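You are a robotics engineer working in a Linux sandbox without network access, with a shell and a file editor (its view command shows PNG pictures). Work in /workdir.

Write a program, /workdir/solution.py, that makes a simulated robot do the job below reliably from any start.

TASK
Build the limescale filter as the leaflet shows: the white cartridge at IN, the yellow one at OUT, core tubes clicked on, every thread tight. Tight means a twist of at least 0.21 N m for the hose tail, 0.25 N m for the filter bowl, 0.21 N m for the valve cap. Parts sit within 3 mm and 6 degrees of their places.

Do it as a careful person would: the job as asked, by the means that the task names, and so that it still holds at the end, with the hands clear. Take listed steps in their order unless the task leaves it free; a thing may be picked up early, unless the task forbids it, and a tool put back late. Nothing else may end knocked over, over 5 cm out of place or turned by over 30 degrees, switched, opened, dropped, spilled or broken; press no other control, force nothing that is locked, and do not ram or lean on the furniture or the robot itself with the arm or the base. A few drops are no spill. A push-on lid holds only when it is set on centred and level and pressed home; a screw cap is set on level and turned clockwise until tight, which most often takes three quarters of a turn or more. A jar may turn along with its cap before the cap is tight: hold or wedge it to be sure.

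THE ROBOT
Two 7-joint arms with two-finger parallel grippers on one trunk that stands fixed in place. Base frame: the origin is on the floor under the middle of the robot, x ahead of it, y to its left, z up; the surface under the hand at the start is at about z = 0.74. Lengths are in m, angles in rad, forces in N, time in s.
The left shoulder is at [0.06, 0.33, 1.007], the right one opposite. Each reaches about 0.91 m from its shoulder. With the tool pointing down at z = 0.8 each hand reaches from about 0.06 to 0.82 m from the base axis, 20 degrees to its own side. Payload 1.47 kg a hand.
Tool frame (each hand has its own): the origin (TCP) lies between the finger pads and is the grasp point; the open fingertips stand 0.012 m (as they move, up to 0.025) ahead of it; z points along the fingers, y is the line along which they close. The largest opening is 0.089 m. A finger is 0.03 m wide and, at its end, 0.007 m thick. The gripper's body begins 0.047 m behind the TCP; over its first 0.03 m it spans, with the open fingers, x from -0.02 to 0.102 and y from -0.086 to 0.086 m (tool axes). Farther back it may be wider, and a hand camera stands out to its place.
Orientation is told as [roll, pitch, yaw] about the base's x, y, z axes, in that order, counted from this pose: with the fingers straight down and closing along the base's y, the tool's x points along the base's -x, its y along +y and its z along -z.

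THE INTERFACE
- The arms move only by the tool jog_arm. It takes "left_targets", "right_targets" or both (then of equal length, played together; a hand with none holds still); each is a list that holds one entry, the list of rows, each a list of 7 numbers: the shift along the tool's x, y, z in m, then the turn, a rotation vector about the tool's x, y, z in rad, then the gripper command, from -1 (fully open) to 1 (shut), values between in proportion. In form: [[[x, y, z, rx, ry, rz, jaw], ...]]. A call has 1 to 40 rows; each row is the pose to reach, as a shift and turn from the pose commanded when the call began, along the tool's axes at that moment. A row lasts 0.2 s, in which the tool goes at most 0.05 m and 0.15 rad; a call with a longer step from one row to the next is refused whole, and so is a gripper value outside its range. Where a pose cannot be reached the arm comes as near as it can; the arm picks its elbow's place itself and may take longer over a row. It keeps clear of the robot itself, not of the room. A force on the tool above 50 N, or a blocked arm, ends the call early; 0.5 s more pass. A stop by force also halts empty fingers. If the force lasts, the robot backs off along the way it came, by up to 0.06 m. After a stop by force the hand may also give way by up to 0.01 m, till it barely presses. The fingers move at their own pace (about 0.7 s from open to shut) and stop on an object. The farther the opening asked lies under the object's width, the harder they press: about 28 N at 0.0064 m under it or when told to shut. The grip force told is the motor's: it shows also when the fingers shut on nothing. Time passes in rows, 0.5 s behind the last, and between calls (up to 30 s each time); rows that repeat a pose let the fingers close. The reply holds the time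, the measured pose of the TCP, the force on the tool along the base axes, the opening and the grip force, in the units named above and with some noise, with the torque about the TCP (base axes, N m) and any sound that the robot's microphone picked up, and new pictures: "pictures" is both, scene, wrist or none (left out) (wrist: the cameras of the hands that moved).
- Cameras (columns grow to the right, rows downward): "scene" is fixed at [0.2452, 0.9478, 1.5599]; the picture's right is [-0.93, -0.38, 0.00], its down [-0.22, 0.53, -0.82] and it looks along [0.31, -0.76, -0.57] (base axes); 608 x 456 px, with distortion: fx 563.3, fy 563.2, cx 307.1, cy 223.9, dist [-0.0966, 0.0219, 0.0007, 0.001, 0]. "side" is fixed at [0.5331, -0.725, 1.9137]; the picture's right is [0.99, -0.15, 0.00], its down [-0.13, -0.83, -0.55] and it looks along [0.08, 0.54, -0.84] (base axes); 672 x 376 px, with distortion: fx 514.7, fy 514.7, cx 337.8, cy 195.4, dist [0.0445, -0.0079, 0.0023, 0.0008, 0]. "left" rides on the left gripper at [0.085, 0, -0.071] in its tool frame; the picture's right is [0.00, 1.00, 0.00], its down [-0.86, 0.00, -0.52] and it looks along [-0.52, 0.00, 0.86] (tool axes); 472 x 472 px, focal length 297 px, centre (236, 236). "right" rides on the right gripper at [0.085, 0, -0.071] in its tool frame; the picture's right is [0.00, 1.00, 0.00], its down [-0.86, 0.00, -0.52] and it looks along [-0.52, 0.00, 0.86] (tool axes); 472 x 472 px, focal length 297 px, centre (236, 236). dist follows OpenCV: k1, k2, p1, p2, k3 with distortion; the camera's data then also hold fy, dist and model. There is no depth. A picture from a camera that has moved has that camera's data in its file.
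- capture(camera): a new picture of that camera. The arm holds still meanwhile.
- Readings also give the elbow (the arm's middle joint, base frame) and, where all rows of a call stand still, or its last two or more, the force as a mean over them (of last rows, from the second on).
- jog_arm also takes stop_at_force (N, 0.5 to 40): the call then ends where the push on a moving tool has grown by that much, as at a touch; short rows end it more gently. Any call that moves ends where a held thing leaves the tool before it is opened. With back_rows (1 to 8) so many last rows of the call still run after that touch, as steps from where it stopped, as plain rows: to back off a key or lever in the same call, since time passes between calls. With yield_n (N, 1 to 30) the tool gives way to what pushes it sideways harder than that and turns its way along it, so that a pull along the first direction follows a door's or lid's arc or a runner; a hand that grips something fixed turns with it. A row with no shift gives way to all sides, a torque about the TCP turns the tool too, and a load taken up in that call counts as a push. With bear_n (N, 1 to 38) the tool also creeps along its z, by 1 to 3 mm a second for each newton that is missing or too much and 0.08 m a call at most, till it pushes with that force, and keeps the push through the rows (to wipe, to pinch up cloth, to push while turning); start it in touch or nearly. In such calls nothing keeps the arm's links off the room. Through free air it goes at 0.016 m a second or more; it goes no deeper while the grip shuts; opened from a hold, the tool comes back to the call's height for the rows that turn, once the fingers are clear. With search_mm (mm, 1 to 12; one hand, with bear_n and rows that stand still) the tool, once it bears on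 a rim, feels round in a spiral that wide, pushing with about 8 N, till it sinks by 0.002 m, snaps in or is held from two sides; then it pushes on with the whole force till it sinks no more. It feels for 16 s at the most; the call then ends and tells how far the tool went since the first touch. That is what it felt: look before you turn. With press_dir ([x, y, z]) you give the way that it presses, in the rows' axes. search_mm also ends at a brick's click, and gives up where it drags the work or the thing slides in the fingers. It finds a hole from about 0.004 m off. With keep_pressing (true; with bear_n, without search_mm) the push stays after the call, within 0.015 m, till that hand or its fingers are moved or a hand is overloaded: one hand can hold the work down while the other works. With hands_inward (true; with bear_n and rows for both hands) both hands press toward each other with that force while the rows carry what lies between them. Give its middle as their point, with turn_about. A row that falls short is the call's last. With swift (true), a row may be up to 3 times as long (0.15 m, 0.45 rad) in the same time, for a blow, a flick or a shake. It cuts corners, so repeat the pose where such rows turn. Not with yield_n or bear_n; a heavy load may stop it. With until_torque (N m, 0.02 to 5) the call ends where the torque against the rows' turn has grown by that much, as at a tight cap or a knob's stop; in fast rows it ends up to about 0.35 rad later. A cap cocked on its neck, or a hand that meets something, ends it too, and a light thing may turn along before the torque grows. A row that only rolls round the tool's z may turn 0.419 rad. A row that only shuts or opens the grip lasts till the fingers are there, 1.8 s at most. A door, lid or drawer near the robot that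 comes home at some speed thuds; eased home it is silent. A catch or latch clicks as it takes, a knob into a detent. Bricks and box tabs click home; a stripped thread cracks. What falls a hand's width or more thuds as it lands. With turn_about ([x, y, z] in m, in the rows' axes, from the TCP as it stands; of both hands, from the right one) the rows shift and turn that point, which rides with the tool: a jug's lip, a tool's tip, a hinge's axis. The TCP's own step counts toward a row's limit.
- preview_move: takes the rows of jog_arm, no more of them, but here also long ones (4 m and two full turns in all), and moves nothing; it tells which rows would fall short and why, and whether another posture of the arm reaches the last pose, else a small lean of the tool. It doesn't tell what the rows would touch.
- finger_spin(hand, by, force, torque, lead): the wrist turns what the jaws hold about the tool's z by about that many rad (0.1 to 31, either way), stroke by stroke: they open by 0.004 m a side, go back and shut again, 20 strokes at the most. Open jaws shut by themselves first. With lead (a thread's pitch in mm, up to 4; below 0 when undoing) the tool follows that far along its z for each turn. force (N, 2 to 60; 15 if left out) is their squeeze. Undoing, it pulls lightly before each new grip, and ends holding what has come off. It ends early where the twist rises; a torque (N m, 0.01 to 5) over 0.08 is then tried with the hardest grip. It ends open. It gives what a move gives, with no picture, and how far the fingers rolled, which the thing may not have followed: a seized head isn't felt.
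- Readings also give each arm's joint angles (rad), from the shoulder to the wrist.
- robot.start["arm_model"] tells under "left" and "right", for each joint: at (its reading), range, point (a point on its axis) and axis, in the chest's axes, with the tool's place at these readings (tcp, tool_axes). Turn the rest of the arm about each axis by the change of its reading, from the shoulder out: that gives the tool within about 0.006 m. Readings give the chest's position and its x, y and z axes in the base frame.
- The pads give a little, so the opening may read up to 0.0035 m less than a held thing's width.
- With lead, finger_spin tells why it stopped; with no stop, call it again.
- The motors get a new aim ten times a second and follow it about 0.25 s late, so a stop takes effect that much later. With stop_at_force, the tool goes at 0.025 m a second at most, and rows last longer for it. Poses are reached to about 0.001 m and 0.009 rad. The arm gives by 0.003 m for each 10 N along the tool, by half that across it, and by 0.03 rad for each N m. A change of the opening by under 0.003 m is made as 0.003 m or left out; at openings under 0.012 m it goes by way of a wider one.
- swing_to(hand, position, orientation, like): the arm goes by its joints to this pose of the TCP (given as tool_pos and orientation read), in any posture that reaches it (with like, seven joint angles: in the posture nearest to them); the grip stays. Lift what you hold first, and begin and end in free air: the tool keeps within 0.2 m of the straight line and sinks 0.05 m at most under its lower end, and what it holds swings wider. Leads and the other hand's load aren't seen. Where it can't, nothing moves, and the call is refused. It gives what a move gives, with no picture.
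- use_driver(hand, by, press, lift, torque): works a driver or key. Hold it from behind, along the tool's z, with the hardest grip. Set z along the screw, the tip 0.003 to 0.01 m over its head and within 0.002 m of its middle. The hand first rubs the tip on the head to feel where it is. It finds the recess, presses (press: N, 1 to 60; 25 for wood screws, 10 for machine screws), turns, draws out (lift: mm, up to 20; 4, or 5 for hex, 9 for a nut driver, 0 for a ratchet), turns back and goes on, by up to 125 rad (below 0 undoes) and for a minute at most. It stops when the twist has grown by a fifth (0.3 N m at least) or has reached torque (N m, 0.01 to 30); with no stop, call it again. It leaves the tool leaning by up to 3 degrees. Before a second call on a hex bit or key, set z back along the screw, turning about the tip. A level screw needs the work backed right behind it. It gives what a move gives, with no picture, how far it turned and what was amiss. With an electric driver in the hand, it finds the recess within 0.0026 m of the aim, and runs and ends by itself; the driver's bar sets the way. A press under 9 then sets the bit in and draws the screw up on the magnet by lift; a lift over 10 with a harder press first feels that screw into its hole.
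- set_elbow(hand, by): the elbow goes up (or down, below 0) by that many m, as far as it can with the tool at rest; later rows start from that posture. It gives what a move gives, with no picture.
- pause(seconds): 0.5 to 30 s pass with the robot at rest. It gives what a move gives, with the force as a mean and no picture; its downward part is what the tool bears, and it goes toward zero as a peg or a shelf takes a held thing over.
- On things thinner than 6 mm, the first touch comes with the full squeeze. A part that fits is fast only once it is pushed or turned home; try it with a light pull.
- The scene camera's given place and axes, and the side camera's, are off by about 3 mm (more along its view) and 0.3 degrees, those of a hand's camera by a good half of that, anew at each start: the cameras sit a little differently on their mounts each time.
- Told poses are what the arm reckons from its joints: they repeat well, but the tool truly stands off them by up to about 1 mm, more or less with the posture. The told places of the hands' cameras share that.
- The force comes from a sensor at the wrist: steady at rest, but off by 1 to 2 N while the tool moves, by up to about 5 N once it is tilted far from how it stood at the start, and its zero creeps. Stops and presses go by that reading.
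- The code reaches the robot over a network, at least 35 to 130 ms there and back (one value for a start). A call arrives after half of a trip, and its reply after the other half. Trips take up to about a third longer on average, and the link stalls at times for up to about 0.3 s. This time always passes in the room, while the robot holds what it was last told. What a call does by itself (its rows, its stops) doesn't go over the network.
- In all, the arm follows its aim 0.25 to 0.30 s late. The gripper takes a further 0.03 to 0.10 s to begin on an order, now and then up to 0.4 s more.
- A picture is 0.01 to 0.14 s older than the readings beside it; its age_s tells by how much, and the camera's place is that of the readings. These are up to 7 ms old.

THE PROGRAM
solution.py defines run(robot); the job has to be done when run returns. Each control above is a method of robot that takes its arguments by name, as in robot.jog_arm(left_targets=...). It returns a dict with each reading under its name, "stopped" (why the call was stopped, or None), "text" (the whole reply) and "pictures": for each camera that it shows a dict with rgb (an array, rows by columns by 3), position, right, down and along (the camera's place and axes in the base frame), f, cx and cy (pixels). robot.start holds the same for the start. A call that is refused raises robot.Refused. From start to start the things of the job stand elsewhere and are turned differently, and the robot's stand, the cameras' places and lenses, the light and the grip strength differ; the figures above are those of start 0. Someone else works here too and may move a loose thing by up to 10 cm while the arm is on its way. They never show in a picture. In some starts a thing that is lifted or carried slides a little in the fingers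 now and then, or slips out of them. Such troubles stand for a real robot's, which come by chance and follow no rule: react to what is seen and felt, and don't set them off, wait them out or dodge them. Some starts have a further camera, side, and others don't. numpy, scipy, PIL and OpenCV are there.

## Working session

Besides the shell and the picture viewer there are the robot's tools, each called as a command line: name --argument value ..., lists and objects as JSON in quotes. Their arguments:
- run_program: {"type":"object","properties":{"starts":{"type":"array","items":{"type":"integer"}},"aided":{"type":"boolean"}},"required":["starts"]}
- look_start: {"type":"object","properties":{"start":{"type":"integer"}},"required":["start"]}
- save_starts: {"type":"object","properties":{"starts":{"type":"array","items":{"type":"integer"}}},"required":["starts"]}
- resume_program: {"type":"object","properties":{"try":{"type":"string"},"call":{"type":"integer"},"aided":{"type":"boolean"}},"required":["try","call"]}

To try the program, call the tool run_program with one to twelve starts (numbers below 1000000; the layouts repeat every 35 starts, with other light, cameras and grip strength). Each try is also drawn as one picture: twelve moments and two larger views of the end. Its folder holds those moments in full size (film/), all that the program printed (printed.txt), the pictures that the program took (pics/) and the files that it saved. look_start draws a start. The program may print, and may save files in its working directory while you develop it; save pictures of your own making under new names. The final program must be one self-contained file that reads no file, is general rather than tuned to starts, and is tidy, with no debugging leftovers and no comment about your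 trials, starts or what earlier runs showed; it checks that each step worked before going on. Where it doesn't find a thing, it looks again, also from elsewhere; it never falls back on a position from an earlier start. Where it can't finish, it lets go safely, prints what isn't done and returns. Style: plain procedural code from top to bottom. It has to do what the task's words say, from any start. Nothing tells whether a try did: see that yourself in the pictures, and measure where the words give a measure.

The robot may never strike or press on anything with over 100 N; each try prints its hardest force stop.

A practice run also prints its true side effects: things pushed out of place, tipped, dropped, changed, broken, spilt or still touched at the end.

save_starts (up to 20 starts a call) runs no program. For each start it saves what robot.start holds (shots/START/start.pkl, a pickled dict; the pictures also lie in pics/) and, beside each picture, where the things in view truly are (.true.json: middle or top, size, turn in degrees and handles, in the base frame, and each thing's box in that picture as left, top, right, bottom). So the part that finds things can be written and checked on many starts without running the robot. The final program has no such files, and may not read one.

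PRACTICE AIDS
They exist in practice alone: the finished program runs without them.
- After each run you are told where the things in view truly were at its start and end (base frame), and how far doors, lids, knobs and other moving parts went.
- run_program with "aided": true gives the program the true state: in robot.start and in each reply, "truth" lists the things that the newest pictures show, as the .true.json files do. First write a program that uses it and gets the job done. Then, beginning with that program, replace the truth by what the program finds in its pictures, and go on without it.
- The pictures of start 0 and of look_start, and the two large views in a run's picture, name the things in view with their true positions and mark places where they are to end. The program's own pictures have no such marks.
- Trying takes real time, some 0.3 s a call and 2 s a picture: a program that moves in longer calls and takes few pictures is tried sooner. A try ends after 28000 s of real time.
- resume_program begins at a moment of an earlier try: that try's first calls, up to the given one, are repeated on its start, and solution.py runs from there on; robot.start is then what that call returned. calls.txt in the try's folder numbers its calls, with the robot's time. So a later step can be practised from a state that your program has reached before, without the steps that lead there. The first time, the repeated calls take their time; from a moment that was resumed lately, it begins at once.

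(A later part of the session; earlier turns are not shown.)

```bash
cd /workdir; ls; ls runs | tail -12; wc -l src/*.py; cat dev/options.json
```

```text
dev
pics
runs
shots
solution.py
src
start0
truth_all.py
022_start56
022_start59
022_start81
022_start93
023_start56
023_start59
023_start73
023_start93
024_start102
024_start91
024_start94
024_start98
  196 src/a_head.py
  526 src/b_see.py
  279 src/c_move.py
  193 src/d_plan.py
  176 src/e_look.py
  485 src/f_job.py
 1855 total
{"troubles":12,"real":4200}
```

```bash
cd /workdir; cat src/a_head.py src/c_move.py
```

```text
"""Builds the limescale filter as its leaflet shows.

The hand cameras find the head and the parts by colour and outline. Parts that lie, lean or are out of
reach are first stood up on the bare table. Then each is set on the head in the leaflet's order, and
each step is checked by sight and by feel. Units are m, rad, N and N m, in the robot's base frame.
"""
from collections import namedtuple
from functools import cache
from itertools import product
from types import SimpleNamespace

import cv2
import numpy as np
from scipy import ndimage
from scipy.spatial.transform import Rotation

# ---------------------------------------------------------------- the work

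TABLE, MAT, BLOCK = 0.740, 0.747, 0.781  # heights of the table, the mat and the head's top
STICKS = 0.008  # the gaskets lie ready on sticks of this height

# Each part as stacked cylinders: radius, bottom, top, colour. The first one is the easiest to see.
SHAPE = {
    'valve': [(0.0059, 0, 0.024, 'red')],
    'strainer': [(0.008, 0.018, 0.023, 'warm'), (0.0077, 0, 0.018, 'grey')],
    'cap': [(0.014, 0, 0.025, 'white')],
    'tail': [(0.0156, 0, 0.0244, 'warm'), (0.0059, 0.0244, 0.049, 'warm')],
    'gasket': [(0.028, 0, 0.004, 'red')],
    'tube': [(0.007, 0, 0.075, 'white')],
    'white cartridge': [(0.0173, 0, 0.064, 'white')],
    'yellow cartridge': [(0.0173, 0, 0.064, 'warm')],
    'ring': [(0.020, 0, 0.012, 'green')],
    'bowl': [(0.026, 0.014, 0.079, 'glass'), (0.0275, 0, 0.014, 'blue')],
}
# The radius of the opening at the foot and at the top.
BORES = {'cap': (0.0105, 0), 'tail': (0.0128, 0.004), 'gasket': (0.02245, 0.02245), 'tube': (0.0035, 0),
         'white cartridge': (0.0073, 0.0073), 'yellow cartridge': (0.0073, 0.0073), 'ring': (0.00745, 0.00745)}
EITHER_WAY_UP = ('valve', 'gasket', 'white cartridge', 'yellow cartridge', 'ring')
LENGTH = {kind: max(solid[2] for solid in shape) for kind, shape in SHAPE.items()}
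RADIUS = {kind: max(solid[0] for solid in shape) for kind, shape in SHAPE.items()}

# The head's sockets, with x from IN to OUT: x, y, outer radius, inner radius, height of the rim.
SOCKET = {
    'IN port': (-0.1176, 0, 0.0124, 0.00824, 0.792),
    'OUT port': (0.1176, 0, 0.0124, 0.00824, 0.792),
    'valve port': (0, -0.0298, 0.01025, 0.00635, 0.792),
    'IN neck': (-0.0519, 0, 0.0218, 0.018, 0.7965),
    'OUT neck': (0.0519, 0, 0.0218, 0.018, 0.7965),
}
BLOCK_SIDES = (-0.137, 0.137, -0.0455, 0.0375)
PLATE_SIDES = (-0.145, 0.145, -0.058, 0.050)

# How each part is fitted.
#   grip: the radius at which the pads hold it, and from where to where along it
#   tips: how high the fingertips are above its foot in the straight grip
#   gates: the heights at which its foot has to be lined up on the way down
#   stop, seat: the height of its foot where it first comes to rest, and in the end
#   rights_itself: the lean from which it safely drops onto its foot
Fitting = namedtuple('Fitting', 'grip tips gates stop seat rights_itself')
FITTING = {
    'valve': Fitting((0.0059, 0.001, 0.023), 0.014, [0.792], BLOCK, BLOCK, 0.21),
    'strainer': Fitting((0.008, 0.001, 0.023), 0.014, [0.792], BLOCK, BLOCK, 0.28),
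    'cap': Fitting((0.014, 0.001, 0.024), 0.007, [0.805], 0.7875, 0.782, 0.35),
    'tail': Fitting((0.0156, 0.001, 0.024), 0.007, [0.804], 0.7875, 0.782, 0.42),
    'gasket': Fitting(None, 0.0012, [0.800], 0.7965, BLOCK, 0),
    'tube': Fitting((0.007, 0.002, 0.073), 0.045, [0.7935], 0.7825, BLOCK, 0),
    'white cartridge': Fitting((0.0173, 0.002, 0.062), 0.036, [0.856], BLOCK, BLOCK, 0.07),
    'yellow cartridge': Fitting((0.0173, 0.002, 0.062), 0.036, [0.856], BLOCK, BLOCK, 0.07),
    'ring': Fitting((0.020, 0.001, 0.011), 0.002, [0.856], 0.845, 0.845, 0.35),
    'bowl': Fitting((0.026, 0.018, 0.076), 0.045, [0.857, 0.7965], 0.794, 0.785, 0.14),
}

# Threads: the pitch in mm, and the twist that the task calls tight.
THREAD = {'cap': (1.8, 0.21), 'tail': (1.8, 0.21), 'bowl': (3.0, 0.25)}

# The leaflet's steps.
STEPS = [
    ('valve', 'valve port'), ('strainer', 'IN port'), ('strainer', 'OUT port'),
    ('cap', 'valve port'), ('tail', 'IN port'), ('tail', 'OUT port'),
    ('gasket', 'IN neck'), ('gasket', 'OUT neck'), ('tube', 'IN neck'), ('tube', 'OUT neck'),
    ('white cartridge', 'IN neck'), ('yellow cartridge', 'OUT neck'),
    ('ring', 'IN neck'), ('ring', 'OUT neck'), ('bowl', 'IN neck'), ('bowl', 'OUT neck'),
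]

# ---------------------------------------------------------------- the robot

SIDE = {'left': 1, 'right': -1}
WIDEST = 0.089
CAMERA = np.array([0.085, 0, -0.071])  # in the tool frame
UP = np.array([0.0, 0.0, 1.0])
FINGERS_DOWN = np.diag([-1.0, 1.0, -1.0])

# The top view in which things are searched for and the way is planned: corner, cell size, cells.
CORNER, CELL, GRID = np.array([0.2, -0.62]), 0.002, (380, 680)

# What the program knows: the robot's last reply, its cameras, and where things are.
now = SimpleNamespace()


class Trouble(Exception):
    """A step did not go as it should."""


# ---------------------------------------------------------------- geometry


def unit(vector):
    return vector / (np.linalg.norm(vector, axis=-1, keepdims=True) + 1e-12)


def turn(rotation_vector):
    return cv2.Rodrigues(np.asarray(rotation_vector, float))[0]


def ramp(value, low, high):
    return np.clip((value - low) / (high - low), 0, 1)


def direction(yaw, tilt):
    return np.array([np.cos(yaw) * np.sin(tilt), np.sin(yaw) * np.sin(tilt), np.cos(tilt)])


def tilt_of(axis):
    return float(np.arccos(np.clip(axis[2], -1, 1)))


def across(axis):
    """Two unit vectors square to the axis and to each other; the first is level."""
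    x, y, z = axis
    level = np.hypot(x, y)
    c, s = (x / level, y / level) if level > 1e-6 else (1.0, 0.0)
    return np.array([[-s, c, 0.0], [-z * c, -z * s, level]])


def spokes(count):
    angles = np.arange(count) * 2 * np.pi / count
    return np.column_stack([np.cos(angles), np.sin(angles)])


SPOKES = spokes(16)


def new_part(kind, middle, axis=UP):
    """A part by its middle and the direction from its foot to its top."""
    return SimpleNamespace(kind=kind, middle=np.array(middle, float), axis=unit(np.array(axis, float)))


def foot_of(part):
    return part.middle - part.axis * LENGTH[part.kind] / 2


def rims(part):
    """The points of both rims of each of the part's cylinders."""
    around, foot = SPOKES @ across(part.axis), foot_of(part)
    return np.array([np.vstack([foot + low * part.axis + radius * around, foot + high * part.axis + radius * around])
                     for radius, low, high, _ in SHAPE[part.kind]])


def on_head(points, head):
    """Takes points from the head's own frame to the base frame. A head is x, y and yaw."""
    return np.asarray(points, float) @ turn(head[2] * UP).T + [head[0], head[1], 0]


def spot_of(socket, head):
    """The point on the floor under a socket."""
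    return on_head([*SOCKET[socket][:2], 0], head)


def box(xs, ys, zs):
    return np.array(list(product(xs, ys, zs)), float)


def head_solids(head):
    """The head as convex solids, each a set of points."""
    solids = [box(PLATE_SIDES[:2], PLATE_SIDES[2:], [MAT, MAT + 0.002]),
              box(BLOCK_SIDES[:2], BLOCK_SIDES[2:], [MAT, BLOCK])]
    for x, y, radius, _, top in SOCKET.values():
        solids.append(np.array([[x + radius * c, y + radius * s, z] for c, s in SPOKES for z in (BLOCK, top)]))
    return [on_head(solid, head) for solid in solids]


def tip_length(gap):
    """How far the fingertips stand ahead of the TCP: they swing forward as they close."""
    return np.sqrt(0.055 ** 2 - (gap / 2 - 0.009) ** 2) - 0.030


def finger_solids(gap):
    """Both fingers and their links in the tool frame, as convex solids."""
    tip, pad = tip_length(gap), gap / 2
    finger = np.vstack([box([-0.0145, 0.0145], [pad, pad + 0.007], [tip, tip - 0.040]),
                        box([-0.009, 0.009], [pad + 0.014], [tip - 0.010, tip - 0.040])])
    link = np.vstack([box([-0.014, 0.014], [pad, pad + 0.021], [tip - 0.038]),
                      box([-0.014, 0.014], [0.012, max(pad + 0.042, 0.062)], [-0.060])])
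    return [solid * [1, side, 1] for solid in (finger, link) for side in (1, -1)]


# ---------------------------------------------------------------- moving the arms


def command(name, **arguments):
    try:
        now.reply = getattr(now.robot, name)(**arguments)
    except now.robot.Refused as refusal:
        raise Trouble(f'{name} was refused: {refusal}') from refusal
    return now.reply


def reading(hand, name):
    return np.array(now.reply[f'{hand}_{name}'], float)


def pose(hand):
    """The TCP's place and the tool's axes."""
    return reading(hand, 'tool_pos'), Rotation.from_euler('xyz', reading(hand, 'orientation')).as_matrix() @ FINGERS_DOWN


def shoulder(hand):
    return np.array([0.06, 0.33 * SIDE[hand], 1.007])


def bearing(hand, point):
    """The direction from the shoulder to the point, seen from above."""
    offset = point - shoulder(hand)
    return np.arctan2(offset[..., 1], offset[..., 0])


def tool_axes(yaw, lean=(0, 0)):
    """The tool with its fingers down, turned by yaw and then leant about a level axis."""
    return turn([*lean, 0]) @ turn(yaw * UP) @ FINGERS_DOWN


def yaw_and_lean(axes):
    lean = unit(np.cross(axes[:, 2], UP)) * tilt_of(-axes[:, 2])
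    level = turn(-lean) @ axes @ FINGERS_DOWN
    return np.arctan2(level[1, 0], level[0, 0]), lean[:2]


def winding(hand, point, yaw):
    """How far the last joint is wound from its stop, where the camera faces the shoulder."""
    return (SIDE[hand] * (yaw - bearing(hand, point))) % (2 * np.pi)


def wound(hand, point, amount):
    """The upright tool at this point with its last joint wound by that much."""
    return np.array(point, float), tool_axes(bearing(hand, np.array(point)) + SIDE[hand] * amount)


def wrist(hand, points, axes):
    """Where the forearm ends when the TCP is at these points."""
    flange = points - 0.247 * axes[:, 2]
    back = (shoulder(hand) - flange) * [1, 1, 0]
    return flange + 0.076 * unit(back - (back @ axes[:, 2])[..., None] * axes[:, 2])


def spare_reach(hand, points, axes=FINGERS_DOWN):
    return 0.649 - np.linalg.norm(wrist(hand, points, axes) - shoulder(hand), axis=-1)


def rows_for(hand, poses):
    """The poses as shifts and turns from the tool's present pose, with the gripper's command."""
    point, axes = pose(hand)
    jaw = float(np.clip(1 - 2 * now.opening[hand] / WIDEST, -1, 1))
    return [[*map(float, axes.T @ (to_point - point)), *map(float, Rotation.from_matrix(axes.T @ to_axes).as_rotvec()), jaw]
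            for to_point, to_axes in poses]


def jog(rows, **options):
    """Plays each hand's rows; tells whether the call was stopped early."""
    stopped = command('jog_arm', **{f'{hand}_targets': [rows[hand]] for hand in rows}, **options)['stopped']
    if stopped and 'left the tool' in stopped:
        raise Trouble('the part slipped out of the fingers')
    return bool(stopped)


def between(start, goal, step=0.04, angle=0.125):
    """Poses on the straight line to the goal, a row apart."""
    rotation = Rotation.from_matrix(goal[1] @ start[1].T).as_rotvec()
    count = int(max(np.linalg.norm(goal[0] - start[0]) / step, np.linalg.norm(rotation) / angle)) + 1
    return [(start[0] + share * (goal[0] - start[0]), turn(share * rotation) @ start[1])
            for share in np.arange(1, count + 1) / count]


def follow(paths):
    """Takes each hand along its poses through free air."""
    for first in range(0, max(map(len, paths.values())), 22):
        last = min(first + 22, max(map(len, paths.values())))
        pieces = {hand: [path[min(row, len(path) - 1)] for row in range(first, last)] for hand, path in paths.items()}
        if jog({hand: rows_for(hand, piece) for hand, piece in pieces.items()}):
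            raise Trouble(f'the arm was stopped: {now.reply["stopped"]}')
        for hand, piece in pieces.items():
            if np.abs(rows_for(hand, piece[-1:])[0][:6] / np.repeat([0.006, 0.04], 3)).max() > 1:
                raise Trouble(f'the {hand} hand did not get where it was sent')


def shift(hand, offset, step=0.04):
    point, axes = pose(hand)
    follow({hand: between((point, axes), (point + offset, axes), step)})


def nudge(hand, error, tolerance):
    """Shifts the hand until the offset that error() gives is small on the level."""
    trace = [mm(error())]  #D
    for gain in 1, 0.7, 0.6, 0.5:
        if np.linalg.norm(error() * [1, 1, 0.3]) > tolerance:
            shift(hand, gain * error())
            trace.append(mm(error()))  #D
    log('   nudge', *trace) if len(trace) > 3 else None  #D


def feel(hand, offset, force):
    """Moves slowly by the offset; tells whether something stopped the hand."""
    point, axes = pose(hand)
    step = max(0.003, np.linalg.norm(offset) / 20)
    return jog({hand: rows_for(hand, between((point, axes), (point + offset, axes), step))}, stop_at_force=force)


def stay(hand, rows, **options):
    return jog({hand: rows_for(hand, [pose(hand)] * rows)}, **options)


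def set_opening(hand, opening):
    """Moves the fingers; returns the gap that they come to."""
    now.opening[hand] = min(opening, WIDEST)
    stay(hand, 2)
    return float(reading(hand, 'finger_gap'))


def look(hand):
    picture = now.robot.capture(camera=hand)['pictures'][hand]
    return make_view(hand, picture, *pose(hand), float(reading(hand, 'finger_gap')))


# ---------------------------------------------------------------- keeping clear


@cache
def hand_points(gap):
    """Points of the hand in the tool frame and the room that each needs under it; the fingertips come first."""
    tip, pad, wide = tip_length(max(gap - 0.016, 0.018)), gap / 2, [-0.0145, 0, 0.0145]
    finger = np.vstack([box(wide, [pad, pad + 0.007], [tip]), box([-0.009, 0.009], [pad + 0.014], [tip - 0.010])])
    link = np.vstack([box(wide[::2], [pad, pad + 0.014], [tip - 0.022]), box(wide, [pad, pad + 0.021], [tip - 0.038]),
                      box(wide[::2], [pad + 0.031], [-0.040]), box(wide, [max(pad + 0.042, 0.062)], [-0.060])])
    sides = np.linspace(-0.053, 0.053, 6)
    body = [box([-0.022, 0, 0.022], sides, [-0.047]), box([-0.031, 0.031], sides, [-0.1]),
            box([-0.0375, 0.0375], sides, [-0.125, -0.15]), box([-0.058, -0.04], [-0.025, 0, 0.025], [-0.075, -0.115]),
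            box([0.072, 0.088, 0.104], [-0.016, 0, 0.016], [-0.06]), box([0.106], [-0.016, 0.016], [-0.078, -0.095])]
    body += [np.column_stack([0.042 * spokes(10), np.full(10, -back)]) for back in (0.18, 0.21, 0.24, 0.27, 0.3)]
    points = np.vstack([finger, finger * [1, -1, 1], link, link * [1, -1, 1], *body])
    return points, np.where(np.arange(len(points)) < 2 * len(finger), 0.0012, 0.005)


def seated(kind, socket, head=None):
    """The part as it sits when it is fitted."""
    spot = spot_of(socket, now.head if head is None else head)
    return new_part(kind, spot + (FITTING[kind].seat + LENGTH[kind] / 2) * UP)


def surroundings(but=None):
    """The solids of the head and of all parts except one."""
    parts = [part for part in now.loose if part is not but] + [seated(*step) for step in now.fitted]
    return head_solids(now.head) + solids_of(parts)


def height_map(but=None):
    """How high things rise over each cell of the grid."""
    heights = (now.floor + now.clutter).astype(np.float32)
    for solid in surroundings(but):
        top = np.zeros(GRID, np.float32)
        fill_grid(top, solid, float(solid[:, 2].max()))
        heights = np.maximum(heights, top)
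    return heights


def clearance(heights, hand, points, axes, gap, load=None):
    """For the tool at each of these points: the least height of hand, wrist and load over what is below."""
    local, room = hand_points(round(gap, 3))
    if load is not None:
        local, room = np.vstack([local, load]), np.append(room, np.zeros(len(load)))
    body = points[..., None, :] + local @ axes.T
    joint = wrist(hand, points, axes)[..., None, :]
    forearm = joint + unit(shoulder(hand) - joint) * np.linspace(-0.03, 0.12, 6)[:, None]
    forearm = np.concatenate([forearm + offset for offset in box([-0.025, 0.025], [-0.025, 0.025], [-0.045])], axis=-2)
    return np.minimum((body[..., 2] - room - heights[cells_of(body)]).min(axis=-1),
                      (forearm[..., 2] - heights[cells_of(forearm)]).min(axis=-1))


def way(hand, start, goal):
    """Poses up, across and down to the goal, no higher than needed, without winding the wrist past its stop."""
    (yaw, lean), (goal_yaw, goal_lean) = yaw_and_lean(start[1]), yaw_and_lean(goal[1])
    amount = winding(hand, start[0], yaw)
    amount += 2 * np.pi * np.round((reading(hand, 'joint angles')[6] + np.pi - amount) / (2 * np.pi))
    yaw, goal_yaw = (bearing(hand, point) + SIDE[hand] * value
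                     for point, value in ((start[0], amount), (goal[0], winding(hand, goal[0], goal_yaw))))
    count = int(max(np.linalg.norm(goal[0] - start[0]) / 0.038,
                    np.hypot(goal_yaw - yaw, np.linalg.norm(goal_lean - lean)) / 0.115)) + 1
    poses = [(start[0] + share * (goal[0] - start[0]),
              tool_axes(yaw + share * (goal_yaw - yaw), lean + share * (goal_lean - lean)))
             for share in np.linspace(0, 1, 4 * count + 1)]
    heights = cv2.dilate(height_map(), disc(0.012))
    load = None if now.held[hand] is None else rims(now.held[hand]).reshape(-1, 3)
    gaps = float(reading(hand, 'finger_gap')), now.opening[hand] if load is None else 0.02
    needed = np.array([point[2] + max(0, 0.012 - min(clearance(heights, hand, point, axes, gap, load) for gap in gaps))
                       for point, axes in poses])
    if load is None and np.linalg.norm((goal[0] - start[0])[:2]) > 0.04:  # above any part, wherever it may stand by now
        needed = np.maximum(needed, [min(0.865, point[2] + 3 * spare_reach(hand, point, axes)) for point, axes in poses])
    needed = ndimage.maximum_filter1d(needed, 9, mode='nearest')[::4]
    needed = np.minimum(np.maximum.accumulate(needed), np.maximum.accumulate(needed[::-1])[::-1])
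    corners = [start] + [(np.append(point[:2], z), axes) for (point, axes), z in zip(poses[::4], needed)] + [goal]
    return [step for before, after in zip(corners, corners[1:]) for step in between(before, after, 0.045, 0.14)
            if np.abs(after[0] - before[0]).max() + np.abs(after[1] - before[1]).max() > 1e-4] or [goal]


def parking(hand):
    """A high pose at the hand's side, at which the upper arm leans a little forward."""
    return wound(hand, shoulder(hand) + 0.55 * direction(0.35 * SIDE[hand], np.pi / 2), 1.0)


def raise_elbow(hand):
    """If the upper arm passes the upright with the elbow askew, the shoulder winds up by half a turn."""
    _, lean, twist = reading(hand, 'joint angles')[:3]
    if lean < 0.2 and 0.65 < abs(twist) < 1.7:
        before = reading(hand, 'joint angles')  #D
        command('set_elbow', hand=hand, by=0.1)
        log('   elbow', hand, before.round(2), reading(hand, 'joint angles').round(2), extra(now.reply))  #D


def park(hand, unwind=False):
    """Takes the hand to its side, where its arm can swing back to a natural posture."""
    if np.linalg.norm(pose(hand)[0] - parking(hand)[0]) > 0.02:
        raise_elbow(hand)
        follow({hand: way(hand, pose(hand), parking(hand))})
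    if unwind or abs(reading(hand, 'joint angles')[2]) > 1.5:
        before = reading(hand, 'joint angles')  #D
        command('swing_to', hand=hand, position=now.reply[f'{hand}_tool_pos'],
                orientation=now.reply[f'{hand}_orientation'], like=[-0.35, 0.3, 0, 1.6, 0, 1.25, 1.0 - np.pi])
        log('   untwist', hand, before.round(2), reading(hand, 'joint angles').round(2), extra(now.reply))  #D


def limber_up(hand):
    """Gives the arm a posture from which it can go anywhere."""
    if abs(reading(hand, 'joint angles')[2]) >= 1.7:
        park(hand)
    raise_elbow(hand)


def make_way_for(hand):
    park('left' if hand == 'right' else 'right')
    limber_up(hand)


def travel(hand, goal):
    make_way_for(hand)
    follow({hand: way(hand, pose(hand), goal)})


def preview(hand, goals):
    """What the arm says to the usual way to the first pose, and from there to the others."""
    path = way(hand, pose(hand), goals[0])
    poses = path[::-(len(path) // 14 + 1)][::-1] + goals[1:]
    try:
        return now.robot.preview_move(**{f'{hand}_targets': [rows_for(hand, poses)]})['text']
    except now.robot.Refused:
        return 'it would fall short'


def reachable(hand, goals):
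    """Whether the arm gets to these poses, if need be after unwinding its shoulder."""
    make_way_for(hand)
    answer = preview(hand, goals)
    if 'joint 1' in answer and abs(reading(hand, 'joint angles')[2]) > 0.4:
        park(hand, unwind=True)
        answer = preview(hand, goals)
    return 'fall short' not in answer
```

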